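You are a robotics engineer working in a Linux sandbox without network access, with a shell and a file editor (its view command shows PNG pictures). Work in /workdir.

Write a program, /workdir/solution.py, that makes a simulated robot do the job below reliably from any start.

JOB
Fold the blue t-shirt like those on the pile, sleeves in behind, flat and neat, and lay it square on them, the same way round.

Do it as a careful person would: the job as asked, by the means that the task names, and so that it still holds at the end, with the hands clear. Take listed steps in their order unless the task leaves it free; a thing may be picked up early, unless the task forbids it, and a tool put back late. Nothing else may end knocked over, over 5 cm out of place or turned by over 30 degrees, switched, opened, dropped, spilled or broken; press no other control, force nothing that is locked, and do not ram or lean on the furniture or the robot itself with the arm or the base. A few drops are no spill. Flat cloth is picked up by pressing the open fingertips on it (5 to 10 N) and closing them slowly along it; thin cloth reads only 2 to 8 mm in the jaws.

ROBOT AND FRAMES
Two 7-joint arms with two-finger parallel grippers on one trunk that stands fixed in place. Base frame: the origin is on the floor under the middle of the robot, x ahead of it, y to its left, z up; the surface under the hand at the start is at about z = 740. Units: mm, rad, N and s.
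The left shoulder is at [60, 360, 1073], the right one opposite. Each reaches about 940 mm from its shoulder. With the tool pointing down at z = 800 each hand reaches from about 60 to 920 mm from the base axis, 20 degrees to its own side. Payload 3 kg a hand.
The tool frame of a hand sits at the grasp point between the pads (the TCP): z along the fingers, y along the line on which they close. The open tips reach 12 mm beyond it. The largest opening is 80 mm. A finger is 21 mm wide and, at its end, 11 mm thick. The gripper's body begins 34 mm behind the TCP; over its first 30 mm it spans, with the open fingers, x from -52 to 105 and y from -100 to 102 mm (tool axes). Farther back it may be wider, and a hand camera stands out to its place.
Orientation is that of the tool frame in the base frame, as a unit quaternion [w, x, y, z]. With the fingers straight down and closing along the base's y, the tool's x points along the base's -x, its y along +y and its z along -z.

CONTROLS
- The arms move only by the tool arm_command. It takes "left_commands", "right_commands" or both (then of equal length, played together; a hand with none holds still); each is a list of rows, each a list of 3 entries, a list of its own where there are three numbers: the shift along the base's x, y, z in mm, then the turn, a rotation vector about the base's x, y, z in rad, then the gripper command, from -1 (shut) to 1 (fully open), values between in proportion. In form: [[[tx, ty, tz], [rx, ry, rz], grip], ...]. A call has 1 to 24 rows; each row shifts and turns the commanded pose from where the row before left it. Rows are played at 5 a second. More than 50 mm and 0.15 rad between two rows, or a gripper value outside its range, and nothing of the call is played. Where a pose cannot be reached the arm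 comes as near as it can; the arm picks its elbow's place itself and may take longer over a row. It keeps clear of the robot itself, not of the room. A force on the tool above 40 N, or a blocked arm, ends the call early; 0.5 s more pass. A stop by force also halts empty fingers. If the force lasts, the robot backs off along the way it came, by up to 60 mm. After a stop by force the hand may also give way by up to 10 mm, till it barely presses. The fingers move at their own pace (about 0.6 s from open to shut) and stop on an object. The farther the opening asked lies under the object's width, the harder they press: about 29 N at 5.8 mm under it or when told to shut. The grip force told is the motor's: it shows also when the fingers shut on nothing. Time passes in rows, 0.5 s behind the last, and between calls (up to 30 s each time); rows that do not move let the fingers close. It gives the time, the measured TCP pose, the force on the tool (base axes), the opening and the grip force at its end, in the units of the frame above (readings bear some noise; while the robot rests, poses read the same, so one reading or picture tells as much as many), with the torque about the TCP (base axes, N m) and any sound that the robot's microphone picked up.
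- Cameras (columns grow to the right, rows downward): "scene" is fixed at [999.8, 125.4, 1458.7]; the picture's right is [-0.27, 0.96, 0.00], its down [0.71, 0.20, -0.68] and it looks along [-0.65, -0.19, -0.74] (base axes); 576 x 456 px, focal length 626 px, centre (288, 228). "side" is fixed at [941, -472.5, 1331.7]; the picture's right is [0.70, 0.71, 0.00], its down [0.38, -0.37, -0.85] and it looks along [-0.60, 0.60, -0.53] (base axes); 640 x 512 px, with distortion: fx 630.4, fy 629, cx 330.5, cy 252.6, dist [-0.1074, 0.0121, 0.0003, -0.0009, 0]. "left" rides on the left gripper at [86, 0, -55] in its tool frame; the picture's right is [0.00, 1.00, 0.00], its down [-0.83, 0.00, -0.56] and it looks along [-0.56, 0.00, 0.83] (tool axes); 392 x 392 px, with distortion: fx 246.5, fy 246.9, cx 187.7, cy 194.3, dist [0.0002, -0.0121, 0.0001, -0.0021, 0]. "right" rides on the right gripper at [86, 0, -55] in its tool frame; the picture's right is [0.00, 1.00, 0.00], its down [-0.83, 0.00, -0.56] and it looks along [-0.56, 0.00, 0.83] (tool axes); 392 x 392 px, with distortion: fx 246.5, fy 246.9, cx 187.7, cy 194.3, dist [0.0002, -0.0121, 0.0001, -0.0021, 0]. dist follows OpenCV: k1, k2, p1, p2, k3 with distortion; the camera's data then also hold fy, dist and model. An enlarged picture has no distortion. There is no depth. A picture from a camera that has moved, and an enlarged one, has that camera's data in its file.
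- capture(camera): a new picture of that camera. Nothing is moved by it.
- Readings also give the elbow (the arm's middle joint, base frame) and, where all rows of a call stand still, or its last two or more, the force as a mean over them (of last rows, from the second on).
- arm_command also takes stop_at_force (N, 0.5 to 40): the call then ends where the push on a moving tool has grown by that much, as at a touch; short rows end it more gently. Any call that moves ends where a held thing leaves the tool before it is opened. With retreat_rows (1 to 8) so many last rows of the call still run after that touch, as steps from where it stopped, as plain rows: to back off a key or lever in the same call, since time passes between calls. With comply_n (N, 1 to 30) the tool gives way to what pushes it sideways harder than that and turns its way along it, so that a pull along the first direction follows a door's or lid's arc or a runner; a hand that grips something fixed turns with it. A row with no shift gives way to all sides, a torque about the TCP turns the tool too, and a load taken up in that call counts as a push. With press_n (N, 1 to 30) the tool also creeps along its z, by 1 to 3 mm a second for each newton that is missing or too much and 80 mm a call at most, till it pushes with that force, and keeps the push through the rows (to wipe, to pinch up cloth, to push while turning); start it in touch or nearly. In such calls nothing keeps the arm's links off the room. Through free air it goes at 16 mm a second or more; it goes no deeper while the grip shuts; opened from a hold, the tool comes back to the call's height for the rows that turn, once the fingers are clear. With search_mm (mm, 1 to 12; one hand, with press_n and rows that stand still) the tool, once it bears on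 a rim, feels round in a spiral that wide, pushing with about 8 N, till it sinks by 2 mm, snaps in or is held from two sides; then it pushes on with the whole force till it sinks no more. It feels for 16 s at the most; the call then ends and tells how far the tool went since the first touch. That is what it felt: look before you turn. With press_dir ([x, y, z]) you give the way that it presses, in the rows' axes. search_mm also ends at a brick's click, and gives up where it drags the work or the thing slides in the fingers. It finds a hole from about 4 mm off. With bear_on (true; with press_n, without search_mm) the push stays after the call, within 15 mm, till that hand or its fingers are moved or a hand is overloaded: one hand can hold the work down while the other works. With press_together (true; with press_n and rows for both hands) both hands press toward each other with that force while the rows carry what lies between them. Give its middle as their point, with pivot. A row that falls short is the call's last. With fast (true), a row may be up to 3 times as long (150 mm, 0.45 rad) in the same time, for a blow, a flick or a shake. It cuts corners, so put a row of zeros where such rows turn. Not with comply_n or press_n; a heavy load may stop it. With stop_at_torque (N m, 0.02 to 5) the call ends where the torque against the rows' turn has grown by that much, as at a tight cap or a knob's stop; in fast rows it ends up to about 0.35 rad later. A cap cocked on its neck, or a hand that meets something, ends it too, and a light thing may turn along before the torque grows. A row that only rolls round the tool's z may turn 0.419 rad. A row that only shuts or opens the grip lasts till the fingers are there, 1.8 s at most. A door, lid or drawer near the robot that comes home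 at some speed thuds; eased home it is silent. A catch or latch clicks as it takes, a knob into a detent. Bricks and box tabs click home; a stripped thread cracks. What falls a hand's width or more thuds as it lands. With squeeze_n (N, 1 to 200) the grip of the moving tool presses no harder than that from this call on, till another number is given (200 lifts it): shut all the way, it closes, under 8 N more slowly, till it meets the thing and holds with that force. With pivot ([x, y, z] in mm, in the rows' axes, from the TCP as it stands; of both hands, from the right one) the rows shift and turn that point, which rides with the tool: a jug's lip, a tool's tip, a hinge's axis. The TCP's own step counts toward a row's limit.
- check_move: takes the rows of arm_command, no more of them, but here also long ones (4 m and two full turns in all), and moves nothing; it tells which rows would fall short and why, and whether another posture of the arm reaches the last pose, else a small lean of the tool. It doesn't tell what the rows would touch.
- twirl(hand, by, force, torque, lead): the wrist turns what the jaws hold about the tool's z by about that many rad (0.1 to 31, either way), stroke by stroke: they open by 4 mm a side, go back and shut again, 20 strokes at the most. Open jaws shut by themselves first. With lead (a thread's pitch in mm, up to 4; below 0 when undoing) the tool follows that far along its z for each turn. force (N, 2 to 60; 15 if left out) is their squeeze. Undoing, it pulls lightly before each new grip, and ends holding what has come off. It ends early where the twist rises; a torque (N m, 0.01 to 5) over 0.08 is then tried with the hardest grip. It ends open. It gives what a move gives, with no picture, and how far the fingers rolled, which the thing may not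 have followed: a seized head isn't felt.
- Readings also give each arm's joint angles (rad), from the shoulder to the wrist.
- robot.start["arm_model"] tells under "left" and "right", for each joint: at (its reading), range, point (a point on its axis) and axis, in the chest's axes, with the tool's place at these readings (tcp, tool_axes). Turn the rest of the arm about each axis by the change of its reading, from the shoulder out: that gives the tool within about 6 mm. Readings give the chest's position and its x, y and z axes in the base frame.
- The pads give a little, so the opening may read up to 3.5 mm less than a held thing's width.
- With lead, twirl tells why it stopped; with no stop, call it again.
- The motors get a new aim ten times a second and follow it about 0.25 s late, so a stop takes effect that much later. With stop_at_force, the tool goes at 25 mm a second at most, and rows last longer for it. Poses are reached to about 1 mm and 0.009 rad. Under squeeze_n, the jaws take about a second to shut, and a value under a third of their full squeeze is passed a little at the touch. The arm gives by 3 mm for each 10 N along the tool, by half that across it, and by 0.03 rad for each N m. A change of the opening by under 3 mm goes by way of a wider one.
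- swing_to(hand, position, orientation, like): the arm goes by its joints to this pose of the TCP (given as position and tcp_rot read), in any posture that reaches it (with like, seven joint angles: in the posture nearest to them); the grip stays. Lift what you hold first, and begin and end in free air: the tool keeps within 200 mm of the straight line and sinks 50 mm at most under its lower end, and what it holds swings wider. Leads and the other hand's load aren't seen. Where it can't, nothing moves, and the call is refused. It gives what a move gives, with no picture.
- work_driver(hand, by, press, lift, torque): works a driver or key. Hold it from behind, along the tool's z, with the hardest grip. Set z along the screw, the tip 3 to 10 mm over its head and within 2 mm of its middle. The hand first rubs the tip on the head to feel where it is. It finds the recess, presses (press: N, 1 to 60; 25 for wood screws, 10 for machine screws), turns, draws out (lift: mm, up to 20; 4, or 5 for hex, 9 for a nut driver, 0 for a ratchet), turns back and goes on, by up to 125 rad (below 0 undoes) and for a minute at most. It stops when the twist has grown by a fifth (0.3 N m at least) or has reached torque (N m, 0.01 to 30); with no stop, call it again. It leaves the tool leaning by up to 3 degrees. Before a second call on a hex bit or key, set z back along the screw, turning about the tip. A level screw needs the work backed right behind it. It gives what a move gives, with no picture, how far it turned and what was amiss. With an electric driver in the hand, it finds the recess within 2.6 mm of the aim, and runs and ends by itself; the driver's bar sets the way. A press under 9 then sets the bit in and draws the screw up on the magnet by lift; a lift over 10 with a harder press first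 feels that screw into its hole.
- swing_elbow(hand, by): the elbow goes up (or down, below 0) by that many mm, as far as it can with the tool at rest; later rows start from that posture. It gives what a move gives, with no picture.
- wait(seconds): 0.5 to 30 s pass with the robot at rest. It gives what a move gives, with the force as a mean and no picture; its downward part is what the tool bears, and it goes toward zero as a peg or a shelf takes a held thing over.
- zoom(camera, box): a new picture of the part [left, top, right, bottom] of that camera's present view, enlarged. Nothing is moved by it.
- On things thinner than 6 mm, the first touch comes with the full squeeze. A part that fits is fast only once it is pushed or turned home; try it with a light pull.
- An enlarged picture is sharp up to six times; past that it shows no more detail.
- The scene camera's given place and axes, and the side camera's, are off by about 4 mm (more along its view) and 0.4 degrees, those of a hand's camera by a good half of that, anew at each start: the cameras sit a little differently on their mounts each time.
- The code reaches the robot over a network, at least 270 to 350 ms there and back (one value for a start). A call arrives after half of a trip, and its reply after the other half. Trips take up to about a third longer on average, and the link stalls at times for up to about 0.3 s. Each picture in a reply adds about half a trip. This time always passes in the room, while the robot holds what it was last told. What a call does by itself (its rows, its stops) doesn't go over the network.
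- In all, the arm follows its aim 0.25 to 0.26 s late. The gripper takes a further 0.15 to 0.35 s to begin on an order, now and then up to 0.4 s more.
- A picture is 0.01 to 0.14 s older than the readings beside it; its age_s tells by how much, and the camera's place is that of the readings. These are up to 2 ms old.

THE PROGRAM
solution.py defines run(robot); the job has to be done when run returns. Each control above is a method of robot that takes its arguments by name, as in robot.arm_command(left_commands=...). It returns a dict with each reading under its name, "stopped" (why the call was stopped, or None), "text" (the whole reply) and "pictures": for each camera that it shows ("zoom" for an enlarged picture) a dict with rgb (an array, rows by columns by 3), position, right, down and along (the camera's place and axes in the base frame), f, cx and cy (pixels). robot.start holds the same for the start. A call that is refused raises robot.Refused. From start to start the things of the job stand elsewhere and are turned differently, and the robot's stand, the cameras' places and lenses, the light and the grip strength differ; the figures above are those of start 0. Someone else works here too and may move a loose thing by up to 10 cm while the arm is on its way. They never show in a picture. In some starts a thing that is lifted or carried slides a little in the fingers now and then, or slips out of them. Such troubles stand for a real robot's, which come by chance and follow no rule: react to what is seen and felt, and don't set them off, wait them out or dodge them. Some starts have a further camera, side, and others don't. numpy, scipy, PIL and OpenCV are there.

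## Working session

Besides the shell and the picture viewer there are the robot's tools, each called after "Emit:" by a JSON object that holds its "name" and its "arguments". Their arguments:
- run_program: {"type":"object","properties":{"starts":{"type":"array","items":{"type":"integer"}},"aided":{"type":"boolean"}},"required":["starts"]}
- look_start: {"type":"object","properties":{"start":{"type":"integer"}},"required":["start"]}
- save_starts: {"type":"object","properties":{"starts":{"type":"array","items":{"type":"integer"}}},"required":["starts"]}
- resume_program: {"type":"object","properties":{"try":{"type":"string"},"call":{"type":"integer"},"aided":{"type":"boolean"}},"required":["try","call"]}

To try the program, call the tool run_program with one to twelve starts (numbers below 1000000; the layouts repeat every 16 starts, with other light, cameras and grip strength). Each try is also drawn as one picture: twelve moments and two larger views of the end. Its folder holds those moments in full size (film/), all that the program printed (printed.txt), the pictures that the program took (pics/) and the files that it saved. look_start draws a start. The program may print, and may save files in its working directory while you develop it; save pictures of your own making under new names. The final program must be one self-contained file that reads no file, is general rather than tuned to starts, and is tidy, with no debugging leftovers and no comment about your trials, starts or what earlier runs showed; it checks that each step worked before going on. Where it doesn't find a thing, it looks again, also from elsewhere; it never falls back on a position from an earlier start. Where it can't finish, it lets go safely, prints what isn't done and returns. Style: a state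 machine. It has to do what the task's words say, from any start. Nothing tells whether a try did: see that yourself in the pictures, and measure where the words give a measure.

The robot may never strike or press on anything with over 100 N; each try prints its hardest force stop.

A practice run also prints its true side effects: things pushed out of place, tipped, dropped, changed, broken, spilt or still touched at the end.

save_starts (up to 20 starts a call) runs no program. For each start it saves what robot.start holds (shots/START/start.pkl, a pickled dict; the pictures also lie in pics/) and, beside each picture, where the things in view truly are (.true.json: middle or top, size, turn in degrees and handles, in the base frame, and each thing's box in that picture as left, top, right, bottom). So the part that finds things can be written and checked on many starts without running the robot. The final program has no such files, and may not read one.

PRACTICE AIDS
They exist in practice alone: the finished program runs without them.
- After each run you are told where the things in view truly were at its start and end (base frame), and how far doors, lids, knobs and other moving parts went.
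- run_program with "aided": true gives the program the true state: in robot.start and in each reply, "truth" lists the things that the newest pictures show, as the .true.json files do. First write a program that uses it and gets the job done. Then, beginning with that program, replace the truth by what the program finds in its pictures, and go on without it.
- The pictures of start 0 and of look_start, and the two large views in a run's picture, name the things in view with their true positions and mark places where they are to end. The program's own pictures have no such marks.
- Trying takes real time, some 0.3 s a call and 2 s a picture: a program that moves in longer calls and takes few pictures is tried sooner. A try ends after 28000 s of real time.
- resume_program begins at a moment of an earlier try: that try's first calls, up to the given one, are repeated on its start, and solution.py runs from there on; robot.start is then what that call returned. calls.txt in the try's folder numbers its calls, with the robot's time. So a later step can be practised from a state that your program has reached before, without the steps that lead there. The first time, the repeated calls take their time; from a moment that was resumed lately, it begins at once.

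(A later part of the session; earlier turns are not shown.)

View /workdir/pics/m.jpg

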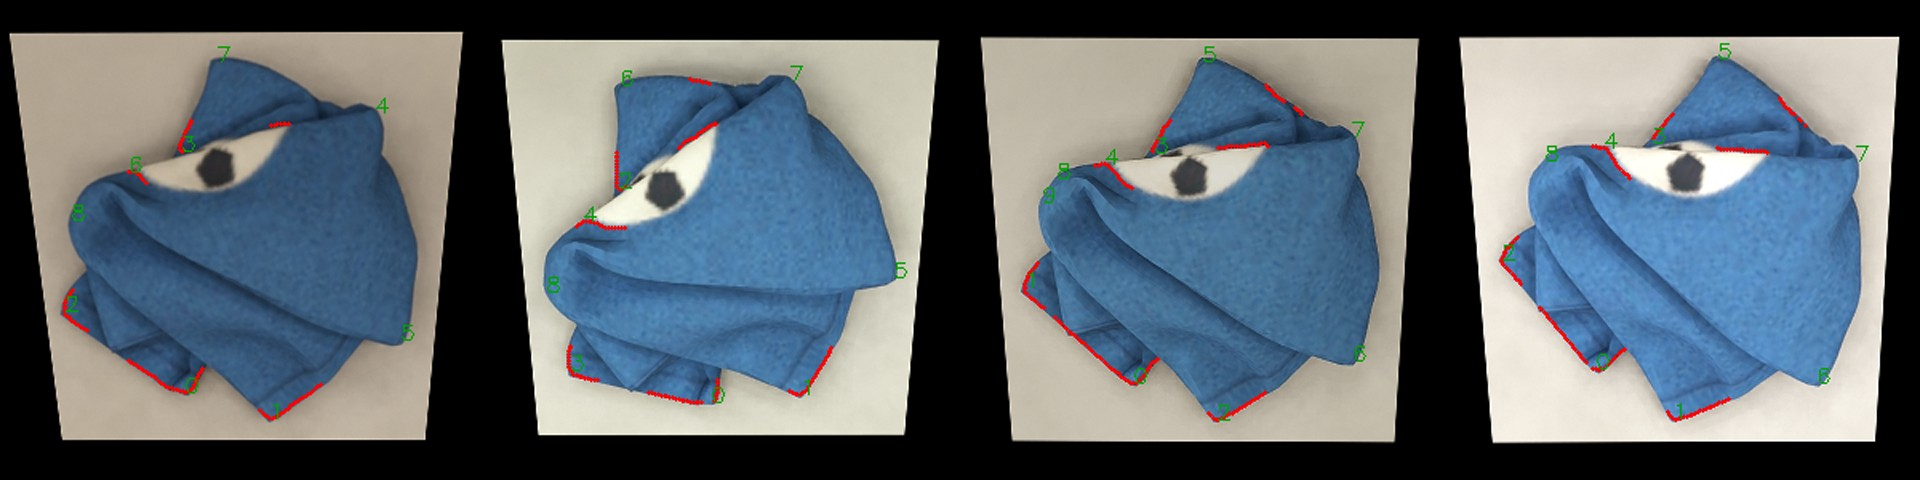

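```bash
cd /workdir && wc -l src/*.py dev/*.py && cat src/a_geom.py src/b_see.py
```

```text
  116 src/a_geom.py
  229 src/b_see.py
  149 src/c_arms.py
  410 src/d_job.py
  156 dev/base.py
    5 dev/cfg.py
   17 dev/e1.py
   13 dev/e2.py
    9 dev/e3.py
   34 dev/e4.py
   25 dev/e5.py
   10 dev/e6.py
   55 dev/e7.py
  119 dev/e8.py
   28 dev/k1.py
   65 dev/mock.py
   11 dev/mont.py
    8 dev/o.py
   10 dev/off.py
   23 dev/ortho0.py
   19 dev/ortho1.py
   46 dev/per.py
   16 dev/sheet.py
    1 dev/side.py
    5 dev/t1.py
   35 dev/t2.py
    7 dev/t3.py
   18 dev/t4.py
    9 dev/t5.py
   91 dev/wrap.py
 1739 total
"""Fold the loose t-shirt like those on the pile and lay it square on them.

Lengths are in mm and angles in degrees, in the robot's base frame. Cloth is
measured in top views: a camera picture projected onto a level plane.
"""
import cv2
import numpy as np
from scipy import ndimage as ndi
from scipy.optimize import minimize
from scipy.spatial.transform import Rotation

HANDS = ('left', 'right')
SIDE = {'left': 1, 'right': -1}
SHOULDER = {'left': np.array([60., 360., 1073.]), 'right': np.array([60., -360., 1073.])}
CAMERA_IN_TOOL = np.array([86., 0., -55.])
TIP = 12.                  # fingertips beyond the TCP
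TABLE = 740.
FLOOR = TABLE + TIP        # TCP height with the fingertips on the table

SHIRT_LENGTH = 425.
SHIRT_WIDTH = 310.
PRINT_RADIUS = 56.
FOLDED_WIDTH = 182.
FOLDED_LENGTH = 218.
FOLDED_HEIGHT = 21.


# ---------------------------------------------------------------- geometry

def norm(v):
    return np.linalg.norm(v, axis=-1)


def unit(v):
    return np.asarray(v, float) / (np.linalg.norm(v) + 1e-9)


def left_of(v):
    return np.array([-v[1], v[0]])


def heading(v):
    return np.degrees(np.arctan2(v[1], v[0]))


def direction(angle):
    return np.array([np.cos(np.radians(angle)), np.sin(np.radians(angle))])


def wrap(angle, period=360.):
    return (angle + period / 2) % period - period / 2


def at(xy, z):
    return np.array([xy[0], xy[1], z], float)


def tool(yaw=0., pitch=0.):
    """Fingers down. At yaw 0 they close along y, with the camera on the robot's side."""
    return Rotation.from_euler('ZY', [yaw, pitch + 180], degrees=True)


def lean(rot, toward, angle):
    """Tilt the tool so that the fingertips point toward a level direction."""
    d = unit(toward[:2])
    return Rotation.from_rotvec(np.radians(angle) * np.array([d[1], -d[0], 0.])) * rot


def stretch_of(hand, pos, rot):
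    """Distance from the shoulder to the wrist for a pose of the TCP."""
    fingers = rot.apply([0, 0, 1])
    d = pos - 207 * fingers - SHOULDER[hand]
    along = d @ fingers
    return np.hypot(along, norm(d - along * fingers) - 88)


def reaching(hand, pos, rot, most=65):
    """The pose, leaned away from the shoulder as far as the arm's length demands."""
    pos = np.asarray(pos, float)
    for angle in range(0, most + 1):
        leaned = lean(rot, pos - SHOULDER[hand], angle)
        if stretch_of(hand, pos, leaned) < 695:
            break
    return pos, leaned


def in_reach(hand, xy):
    return 330 < norm(xy - SHOULDER[hand][:2]) < 835


def easy_yaw(hand, xy, yaw):
    """Of the two yaws with the same closing line, the one that suits the wrist."""
    home = heading(xy - SHOULDER[hand][:2]) / 2 - 25 * SIDE[hand]
    return home + wrap(yaw - home, 180)


def camera_pose(pos, pitch, yaw=0.):
    rot = tool(yaw, pitch)
    return np.asarray(pos, float) - rot.apply(CAMERA_IN_TOOL), rot


class Frame:
    """Level coordinates: u to the left of an axis, v along it."""

    def __init__(self, origin, up):
        self.origin, self.up = np.asarray(origin, float), unit(up)
        self.left = left_of(self.up)
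        self.yaw = heading(self.up)

    def xy(self, u, v):
        return self.origin + np.multiply.outer(u, self.left) + np.multiply.outer(v, self.up)

    def uv(self, xy):
        return (xy - self.origin) @ self.left, (xy - self.origin) @ self.up


# -------------------------------------------------------------- perception

def project(pic, points):
    """Pixel coordinates of points in a picture; negative where they are out of view."""
    d = points - pic['position']
    z = d @ pic['along']
    x, y = d @ pic['right'] / z, d @ pic['down'] / z
    r2 = x * x + y * y
    if 'dist' in pic:
        k1, k2, p1, p2, k3 = pic['dist']
        gain = 1 + r2 * (k1 + r2 * (k2 + r2 * k3))
        x, y = (x * gain + 2 * p1 * x * y + p2 * (r2 + 2 * x * x),
                y * gain + 2 * p2 * x * y + p1 * (r2 + 2 * y * y))
    ahead = (z > 0) & (r2 < 1.6)
    return (np.where(ahead, pic['cx'] + pic['f'] * x, -9),
            np.where(ahead, pic['cy'] + pic.get('fy', pic['f']) * y, -9))


def clear_of_fingers(pic, points):
    """Which points a hand camera sees past its own open fingers."""
    d = points - pic['position']
    z = d @ pic['along']
    return (d @ pic['down'] < .26 * z) | ((np.abs(d @ pic['right']) < .28 * z) & (d @ pic['down'] < .74 * z))


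class TopView:
    """A hand camera's picture projected onto a level plane: x up, y to the left."""

    def __init__(self, pic, centre, half, z=TABLE + 6, res=1.):
        self.pic, self.centre, self.z, self.res = pic, np.array(centre[:2], float), z, res
        self.size = int(2 * half / res)
        self.grid = self.xy(np.dstack(np.meshgrid(np.arange(self.size), np.arange(self.size))))
        points = np.dstack([self.grid, np.full(self.grid.shape[:2], z)])
        col, row = project(pic, points)
        rows, cols = pic['rgb'].shape[:2]
        self.seen = (col > 1) & (col < cols - 2) & (row > 1) & (row < rows - 2) & clear_of_fingers(pic, points)
        self.rgb = cv2.remap(np.ascontiguousarray(pic['rgb']), col.astype('f'), row.astype('f'), cv2.INTER_CUBIC)
        smooth = cv2.GaussianBlur(self.rgb.astype('f'), (0, 0), .8) + 4
        self.blueness = np.log(smooth[..., 2] / smooth[..., 0])
        self.shade = np.log(self.rgb[..., 1:].astype('f').sum(-1) + 8)
        self.blue = (self.blueness > .42) & self.seen

    def xy(self, px):
        return self.centre - (np.asarray(px, float)[..., ::-1] - self.size / 2) * self.res

    def px(self, xy):
        return ((self.centre - np.asarray(xy, float)) / self.res + self.size / 2)[..., ::-1]

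    def sample(self, image, xy):
        px = self.px(xy)
        return ndi.map_coordinates(np.asarray(image, 'f'), [px[..., 1], px[..., 0]], order=1)

    def silhouette(self, corners):
        """The region that a convex body with these corners covers in this view."""
        eye = self.pic['position']
        cast = eye[:2] + (corners[:, :2] - eye[:2]) * ((self.z - eye[2]) / (corners[:, 2:] - eye[2]))
        region = np.zeros(self.blue.shape, 'u1')
        cv2.fillConvexPoly(region, cv2.convexHull(self.px(cast).round().astype('i4')), 1)
        return region > 0


class Pile(Frame):
    """The pile's middle, the way to its collars, and the height of its top."""

    def __init__(self, origin, up, top, score=1.):
        super().__init__(origin, up)
        self.top, self.score = top, score

    def corners(self, margin):
        u, v = FOLDED_WIDTH / 2 + margin, FOLDED_LENGTH / 2 + margin
        return np.array([at(self.xy(a * u, b * v), z) for a in (1, -1) for b in (1, -1) for z in (TABLE, self.top)])


def folded_pattern(u, v):
    """How blue a folded shirt is about its middle: 1 on the cloth, -1 on its print and around it."""
    outside = np.maximum(np.abs(u) - FOLDED_WIDTH / 2, np.abs(v) - FOLDED_LENGTH / 2)
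    on_print = np.hypot(u, v + FOLDED_LENGTH / 2 - PRINT_RADIUS - 4) < PRINT_RADIUS
    return np.where(outside > 22, 0., np.where((outside > 0) | on_print, -1., 1.))


def find_pile(view):
    """The best match of a folded shirt in a top view; its score is 1 for a perfect one."""
    signs = np.where(view.blue, 1., -1.).astype('f') * view.seen
    step = max(1, round(4 / view.res))
    coarse = np.ascontiguousarray(signs[::step, ::step])
    offsets = -np.dstack(np.mgrid[-44:45, -44:45]) * step * view.res
    best = (-1., None)
    for yaw in range(0, 360, 6):
        pattern = folded_pattern(*Frame([0, 0], direction(yaw)).uv(offsets)).astype('f')
        match = cv2.filter2D(coarse, -1, pattern, borderType=cv2.BORDER_CONSTANT) / np.abs(pattern).sum()
        _, score, _, px = cv2.minMaxLoc(match)
        if score > best[0]:
            best = score, np.r_[view.xy(np.array(px) * step), yaw]
    u, v = (a.ravel() for a in np.mgrid[-120:121:3., -135:136:3.])
    pattern = folded_pattern(u, v)
    soft = cv2.GaussianBlur(signs, (0, 0), 3 / view.res)

    def mismatch(p):
        return -view.sample(soft, Frame(p[:2], direction(p[2])).xy(u, v)) @ pattern / np.abs(pattern).sum()

    fit = minimize(mismatch, best[1], method='Nelder-Mead',
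                   options={'initial_simplex': best[1] + np.r_[np.zeros((1, 3)), 4 * np.eye(3)], 'xatol': .2})
    return Pile(fit.x[:2], direction(fit.x[2]), view.z, -fit.fun)


def free_run(view, start, way, across, cloth):
    """How far the bare table runs from a row of points, for each of them."""
    steps = np.arange(0, 800, view.res)
    xy = start + across[:, None, None] * left_of(way) + steps[None, :, None] * way
    known = (view.sample(view.seen, xy) > .99) & (view.sample(cloth, xy) < .01)
    change = np.zeros(known.shape)
    for image, weight in ((view.shade, 1.), (view.blueness, 1.)):
        line = ndi.gaussian_filter(view.sample(image, xy), 1)
        change += weight * np.abs(np.roll(line, -2, 1) - np.roll(line, 2, 1))
    edges = ndi.binary_erosion(known, np.ones((3, 7)), border_value=0) & (change > .16)
    return np.where(edges.any(1), steps[edges.argmax(1)], np.nan)


class Cloth:
    """The shirt as seen from above: its outline, its corners and its stitched edges."""

    def __init__(self, view, mask):
        self.view, self.mask = view, mask
        self.points = view.grid[mask]
        self.middle = self.points.mean(0)
        self.area = len(self.points) * view.res ** 2
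        self.outline = self._trace()
        self.stitched = self._stitching() > .045
        before = self.outline - np.roll(self.outline, 12, 0)
        after = np.roll(self.outline, -12, 0) - self.outline
        self.turn = wrap(heading(after.T) - heading(before.T))
        self.corners = np.flatnonzero((self.turn > 35) & (self.turn == ndi.maximum_filter1d(self.turn, 17, mode='wrap')))

    @classmethod
    def find(cls, view, pile):
        """The largest piece of blue cloth beside the pile, or None."""
        blue = ndi.binary_opening(view.blue & ~view.silhouette(pile.corners(14)), iterations=2)
        labels, count = ndi.label(blue)
        sizes = ndi.sum(blue, labels, range(1, count + 1)) * view.res ** 2
        if count == 0 or sizes.max() < 2500:
            return None
        return cls(view, ndi.binary_fill_holes(labels == 1 + sizes.argmax()))

    def _trace(self):
        """The outline, counter-clockwise, with a point every 2 mm."""
        contours = cv2.findContours(self.mask.astype('u1'), cv2.RETR_EXTERNAL, cv2.CHAIN_APPROX_NONE)[0]
        loop = self.view.xy(max(contours, key=len)[:, 0])
        loop = np.r_[loop, loop[:1]]
        run = np.r_[0, np.cumsum(norm(np.diff(loop, axis=0)))]
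        line = np.stack([np.interp(np.arange(0, run[-1], 2.), run, loop[:, k]) for k in (0, 1)], 1)
        line = ndi.gaussian_filter1d(line, 1, axis=0, mode='wrap')
        following = np.roll(line, -1, 0)
        return line if np.sum(line[:, 0] * following[:, 1] - line[:, 1] * following[:, 0]) > 0 else line[::-1]

    def _stitching(self):
        """For each outline point, the depth of a dark line that runs just inside it."""
        tangent = np.roll(self.outline, -6, 0) - np.roll(self.outline, 6, 0)
        inward = left_of(tangent.T).T / (norm(tangent)[:, None] + 1e-9)
        shade = self.view.sample(self.view.shade, self.outline[:, None] + np.arange(7, 27.)[:, None] * inward[:, None])
        shade = ndi.gaussian_filter1d(shade, 5, axis=0, mode='wrap')
        return (np.minimum(shade[:, :-8], shade[:, 8:]) - shade[:, 4:-4]).max(1)

    def whole(self):
        """Whether all of it is in the picture."""
        return bool(self.view.sample(ndi.binary_erosion(self.view.seen, iterations=3), self.outline).min() > .5)

    def extreme(self, way):
        return self.outline[np.argmax(self.outline @ way)]

    def farthest_from(self, xy):
        return self.outline[np.argmax(norm(self.outline - xy))]

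    def grip_at(self, tip, inset=16):
        """A point just inside a tip of the outline, and the way from the tip to it."""
        way = unit(self.points[norm(self.points - tip) < 45].mean(0) - tip)
        return tip + inset * way, way

    def sewn_corners(self):
        """The corners, those of the hem and the cuffs first."""
        sewn = ndi.uniform_filter1d(self.stitched.astype(float), 41, mode='wrap')
        rank = sewn + np.minimum(self.turn, 90) / 150
        return self.outline[self.corners[np.argsort(-rank[self.corners])]]

    def hem(self):
        """The two corners of the hem, counter-clockwise, if it lies free and straight."""
        best, count = (-np.inf, None), len(self.outline)
        for i in self.corners:
            for j in self.corners:
                arc = np.arange(i, i + (j - i) % count + 1) % count
                a, b = self.outline[i], self.outline[j]
                width = norm(b - a)
                if not .76 < width / SHIRT_WIDTH < 1.11 or 2 * len(arc) > 1.15 * width:
                    continue
                bow = np.abs((self.outline[arc] - a) @ left_of(unit(b - a))).max()
                sewn = self.stitched[arc].mean()
                score = sewn - bow / 100 - abs(width - SHIRT_WIDTH) / 200
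                if sewn > .55 and bow < 30 and score > best[0]:
                    best = score, (a, b)
        return best[1]

    def print_area(self):
        """How much of the white print shows."""
        inside = ndi.binary_erosion(self.mask, iterations=4)
        bright = self.view.shade > np.median(self.view.shade[inside]) + .35
        return np.sum(inside & bright & ~self.view.blue) * self.view.res ** 2

    def axis(self, frame, along, across):
        """The frame moved onto the middle line between the two long edges, or None."""
        for _ in range(2):
            u, v = frame.uv(self.outline)
            lines = []
            for side in (1, -1):
                near = (v > along[0]) & (v < along[1]) & (side * u > across[0]) & (side * u < across[1])
                if near.sum() < (along[1] - along[0]) / 4:
                    return None
                lines.append(np.polyfit(v[near], u[near], 1))
            slope, offset = np.mean(lines, 0)
            frame = Frame(frame.xy(offset, 0), frame.up + slope * frame.left)
        return frame

    def extent(self, frame, along=(-np.inf, np.inf), across=(-np.inf, np.inf)):
        """Least and greatest u, then least and greatest v, of the cloth within a window."""
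        u, v = frame.uv(self.points)
        inside = (v > along[0]) & (v < along[1]) & (u > across[0]) & (u < across[1])
        if inside.sum() < 20:
            return np.zeros(4)
        return np.r_[np.percentile(u[inside], [.2, 99.8]), np.percentile(v[inside], [.2, 99.8])]
```

```bash
cd /workdir && cat src/c_arms.py && cat dev/cfg.py dev/wrap.py dev/mk.sh
```

```text
# ------------------------------------------------------------------ motion

class Trouble(Exception):
    """A step did not go as planned."""


def hands_apart(a, b):
    """Whether the bodies of two grippers at these poses keep clear of each other."""
    low, high = np.array([-52., -100., -115.]), np.array([105., 102., -34.])
    shell = np.array(np.meshgrid(*np.linspace(low, high, 5).T)).reshape(3, -1).T
    for (p, r), (q, s) in ((a, b), (b, a)):
        points = s.inv().apply(p + r.apply(shell) - q)
        if np.any(np.all((points > low - 8) & (points < high + 8), axis=1)):
            return False
    return True


class Arms:
    """Both arms. A route maps each hand that moves to its list of poses (position, rotation)."""

    def __init__(self, robot):
        self.robot, self.reading = robot, robot.start
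        self.pose, self.grip = {}, {hand: 1. for hand in HANDS}
        for hand in HANDS:
            self.sync(hand)

    def sync(self, hand):
        w, x, y, z = self.reading[hand + '_tcp_rot']
        self.pose[hand] = np.array(self.reading[hand + '_position'], float), Rotation.from_quat([x, y, z, w])

    def holds(self, hand):
        return self.grip[hand] == -1 and self.reading[hand + '_gripper_width'] > .8

    def push(self, hand):
        return self.reading[hand + '_ft_force'][2]

    def picture(self, hand, box=None):
        if box is None:
            return self.robot.capture(camera=hand)['pictures'][hand]
        return self.robot.zoom(camera=hand, box=[int(b) for b in box])['pictures']['zoom']

    def rows(self, route, step, turn):
        rows, now = {hand: [] for hand in route}, dict(self.pose)
        for poses in zip(*route.values()):
            legs = {hand: (pos - now[hand][0], (rot * now[hand][1].inv()).as_rotvec())
                    for hand, (pos, rot) in zip(route, poses)}
            count = max(int(np.ceil(max(norm(s) / step, norm(t) / turn, 1))) for s, t in legs.values())
            for hand, (shift, twist) in legs.items():
                rows[hand] += [[(shift / count).tolist(), (twist / count).tolist(), self.grip[hand]]] * count
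            now.update(zip(route, poses))
        return rows

    def can(self, route):
        """Whether the arms reach every pose of a route without meeting each other."""
        if len(route) == 2 and not all(hands_apart(*poses) for poses in zip(*route.values())):
            return False
        rows = self.rows(route, 2000., 3.)
        try:
            reply = self.robot.check_move(**{hand + '_commands': r for hand, r in rows.items()})
        except self.robot.Refused:
            return False
        return 'fall short' not in reply['text']

    def play(self, rows, **options):
        """Play up to 24 rows. An early end is a Trouble, unless it is the touch asked for."""
        self.reading = self.robot.arm_command(**{hand + '_commands': r for hand, r in rows.items()}, **options)
        stopped = self.reading['stopped']
        short = any('out of reach' in key for key in self.reading)
        for hand in rows:
            pos, rot = self.pose[hand]
            for shift, twist, _ in rows[hand]:
                pos, rot = pos + shift, Rotation.from_rotvec(twist) * rot
            self.pose[hand] = pos, rot
            if stopped or short or norm(pos - self.reading[hand + '_position']) > 25:
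                self.sync(hand)
        if short:
            raise Trouble('a pose was out of reach')
        if stopped and not ('stop_at_force' in options and 'as much as was asked' in stopped):
            raise Trouble(stopped)

    def move(self, route, step=45.):
        """Follow a route, at most `step` mm a row."""
        fast = step > 48
        rows = self.rows(route, step, .3 if fast else .14)
        for first in range(0, len(next(iter(rows.values()))), 24):
            self.play({hand: r[first:first + 24] for hand, r in rows.items()}, **({'fast': True} if fast else {}))

    def raised(self, hand, z):
        pos, rot = self.pose[hand]
        return reaching(hand, at(pos, max(pos[2], z)), rot)

    def travel(self, goals):
        """Take empty hands to new poses through the free air over the table."""
        for hand in goals:
            self.grip[hand] = 1.
        route = {hand: [self.raised(hand, TABLE + 120), goal] for hand, goal in goals.items()}
        try:
            self.move(route, 100)
        except Trouble:
            for hand, (pos, rot) in goals.items():
                self.swing(hand, pos, rot)

    def swing(self, hand, pos, rot):
        """Go to a pose by the joints, into the posture with the elbow up."""
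        x, y, z, w = rot.as_quat()
        like = [-SIDE[hand] * np.radians(heading(pos - SHOULDER[hand])), 0., 0., 2., 0., 1.1, 0.]
        try:
            self.reading = self.robot.swing_to(hand=hand, position=pos.tolist(), orientation=[w, x, y, z], like=like)
        except self.robot.Refused as refusal:
            raise Trouble(str(refusal)) from None
        self.sync(hand)

    def approach(self, grips):
        """The route from here to just above the poses of a pinch."""
        return {hand: [reaching(hand, at(pos, np.clip(self.pose[hand][0][2], pos[2] + 110, 950)), rot),
                       (pos + [0, 0, 47], rot)] for hand, (pos, rot) in grips.items()}

    def pinch(self, grips, opening):
        """Press the open fingertips on the cloth and close them along it."""
        for hand in grips:
            self.grip[hand] = opening / 40 - 1
        self.move(self.approach(grips), 100)
        self.move({hand: [(pos + [0, 0, dz], rot) for dz in (19, 7, 2, 0)] for hand, (pos, rot) in grips.items()})
        rows = {}
        for hand in grips:
            self.grip[hand] = -1.
            ease = max(0., self.push(hand) - 9) * .3
            rows[hand] = [[[0, 0, ease], [0, 0, 0], -1.], [[0, 0, 0], [0, 0, 0], -1.], [[0, 0, 8], [0, 0, 0], -1.]]
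        self.play(rows)
        self.check_hold(grips)

    def check_hold(self, hands):
        if not all(self.holds(hand) for hand in hands):
            raise Trouble('no cloth in the fingers')

    def pull_taut(self, most):
        """Move the hands apart along y until the cloth between them is straight."""
        self.play({hand: [[[0, 5 * SIDE[hand], 0], [0, 0, 0], -1.]] * int(most / 10) for hand in HANDS},
                  stop_at_force=2.5)
        self.check_hold(HANDS)
        return self.pose['left'][0][1] - self.pose['right'][0][1] - 6

    def release(self, hands, opening=36):
        grip = opening / 40 - 1
        for hand in hands:
            self.grip[hand] = grip
        self.play({hand: [[[0, 0, dz], [0, 0, 0], grip] for dz in (0, 15, 30)] for hand in hands})



STATES = 'survey inspect choose hang spread lay_by_hem fold_side fold_under check_side fold_half check_half place check_pile'.split()
LIMIT = (330, 2700)
VARIANT = dict(under=True, single=False, across=0, inset=8)
VARIANTS = {1: dict(across=1), 3: dict(single=True), 7: dict(across=1, inset=5), 0: dict()}


# ===================== development wrapper =====================
import time, pickle, traceback
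LOG = open('log.txt', 'w')
def log(*a): print(*a, file=LOG, flush=True)
np.set_printoptions(precision=1, suppress=True, linewidth=200)
LAY = {0: (415, (638, -418)), 1: (315, (528, -537)), 2: (365, (634, -333)), 3: (215, (442, -407)), 4: (315, (650, -462)), 5: (315, (557, -387)), 6: (265, (531, -309)), 7: (215, (420, -481)), 8: (365, (691, -393)), 9: (215, (536, -556)), 10: (215, (456, -452)), 11: (215, (400, -426)), 12: (315, (642, -536)), 13: (415, (608, -470)), 14: (215, (505, -407)), 15: (315, (538, -277))}
DEV = {'n': 0, 'state': '', 't0': time.time()}
def tag(kind):
    DEV['n'] += 1; return f"p{DEV['n']:02d}_{kind}"
def patch(cls, name):
    def deco(f):
        old = getattr(cls, name)
        def new(self, *a, **k): return f(old, self, *a, **k)
        new.__name__ = name; setattr(cls, name, new)
    return deco
@patch(Arms, 'play')
def _(old, s, rows, **k):
    t = time.time()
    try: return old(s, rows, **k)
    finally:
        L = s.reading
        log(f"   [{L['t']:.1f} r{time.time()-t:.0f}] n={len(next(iter(rows.values())))} {(L['stopped'] or '')[:90]}", *[f"{h[0]}:{np.round(L[h+'_position']).astype(int)} e={np.array(L[h+'_position'])-s.pose[h][0]} w={L[h+'_gripper_width']} F={L[h+'_ft_force']}" for h in rows], *[f'{k}:{v}' for k, v in L.items() if 'reach' in k or 'sound' in k or 'clear' in k])
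        if DEV['state'] != 'end' and (L['t'] > LIMIT[0] or time.time() - DEV['t0'] > LIMIT[1]): raise SystemError('limit')
@patch(Arms, 'can')
def _(old, s, route):
    r = old(s, route)
    if not r: log('   cannot', {h: np.array([p for p, _ in w]).round().tolist() for h, w in route.items()}, DEV.get('check', 'bodies')[:300]); DEV.pop('check', 0)
    return r
@patch(Arms, 'pinch')
def _(old, s, grips, opening):
    if 'im' in DEV:
        name, V, im = DEV['im']
        for p, r in grips.values():
            for sg in (1, -1):
                q = [V.px((p + r.apply([x, sg * y, 12]))[:2]) for x, y in ((-10, opening / 2), (10, opening / 2), (10, opening / 2 + 11), (-10, opening / 2 + 11))]
                cv2.polylines(im, [np.array(q).round().astype('i4')], True, (0, 0, 255), 1)
        cv2.imwrite(name + '.jpg', im)
    return old(s, grips, opening)
@patch(Job, 'look')
def _(old, s, *a, **k):
    c = old(s, *a, **k); name = tag('look'); V = c.view
    pickle.dump((V.pic, V.centre, V.size * V.res / 2, V.z, (s.pile.origin, s.pile.up, s.pile.top)), open(name + '.pkl', 'wb'))
    W = TopView(V.pic, V.centre, 300, V.z); im = W.rgb[:, :, ::-1].copy()
    cv2.putText(im, f"{DEV['state']} t={s.arms.reading['t']:.0f} a={c.area/1000:.0f}", (5, 590), 0, .9, (0, 255, 0), 2)
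    DEV['im'] = name, W, im; cv2.imwrite(name + '.jpg', im)
    log('  ', name, 'area', c.area, 'print', c.print_area(), 'mid', c.middle, 'ext', s.frame and c.extent(s.frame))
    return c
def snap(s, cam, kind):
    pic = s.arms.robot.capture(camera=cam)['pictures'][cam]; name = tag(kind)
    cv2.imwrite(name + '.jpg', pic['rgb'][:, :, ::-1]); pickle.dump(pic, open(name + '.pkl', 'wb'))
if hasattr(Job, 'at_hang'):
    @patch(Job, 'at_hang')
    def _(old, s): snap(s, 'side' if 'side' in s.arms.robot.start['pictures'] else 'scene', 'hang')
@patch(Job, 'look_at_pile')
def _(old, s, *a, **k):
    r = old(s, *a, **k); log('   pile', s.pile.origin, round(s.pile.yaw, 1), round(s.pile.score, 2)); snap(s, 'right', 'pile'); return r
@patch(Job, 'finish')
def _(old, s):
    DEV['state'] = 'end'
    s.arms.travel({'right': viewpoint('right', s.pile.origin, 400.)}); snap(s, 'right', 'end')
    for yaw, pitch in ((55, -15), (-70, -15)):
        R = tool(yaw + s.pile.yaw / 2, pitch); p = at(s.pile.origin, 785) - 300 * R.apply([-0.5617, 0, 0.8274]) - R.apply(CAMERA_IN_TOOL)
        try: s.arms.travel({'right': (p + [0, 0, 30], R)}); snap(s, 'right', 'end')
        except Trouble as e: log(e)
    return old(s)
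@patch(Job, 'recover')
def _(old, s, trouble):
    log('TROUBLE', trouble); return old(s, trouble)
for _n in STATES:
    def _f(old, s, *a, _n=_n):
        log(_n.upper(), f"t={s.arms.reading['t']:.0f}", *([s.edge, s.near, s.far, s.centre_y, s.pile.origin, s.pile.yaw] if _n == 'choose' and DEV['n'] < 2 else []))
        if _n not in ('inspect', 'choose') and not _n.startswith('check'): DEV['state'] = _n
        return old(s, *a)
    if hasattr(Job, _n): patch(Job, _n)(_f)
def run(robot):
    cm = robot.check_move
    def check(**k):
        r = cm(**k); DEV['check'] = r['text']; return r
    robot.check_move = check
    job = Job(robot); DEV['job'] = job
    @patch(Job, 'choose')
    def _(old, s):
        if 'k' not in DEV:
            DEV['k'] = min(LAY, key=lambda k: np.linalg.norm(np.array(LAY[k][1]) - [12, -3] - s.pile.origin) + abs(LAY[k][0] - s.edge))
            VARIANT.update(VARIANTS.get(DEV['k'], {})); log('layout', DEV['k'], VARIANT)
        return old(s)
    try: job.run()
    except SystemError: log('LIMIT')
    except Exception: log(traceback.format_exc()); raise
cd /workdir; cat src/*.py dev/cfg.py dev/wrap.py > solution.py; python3 -m py_compile solution.py
```

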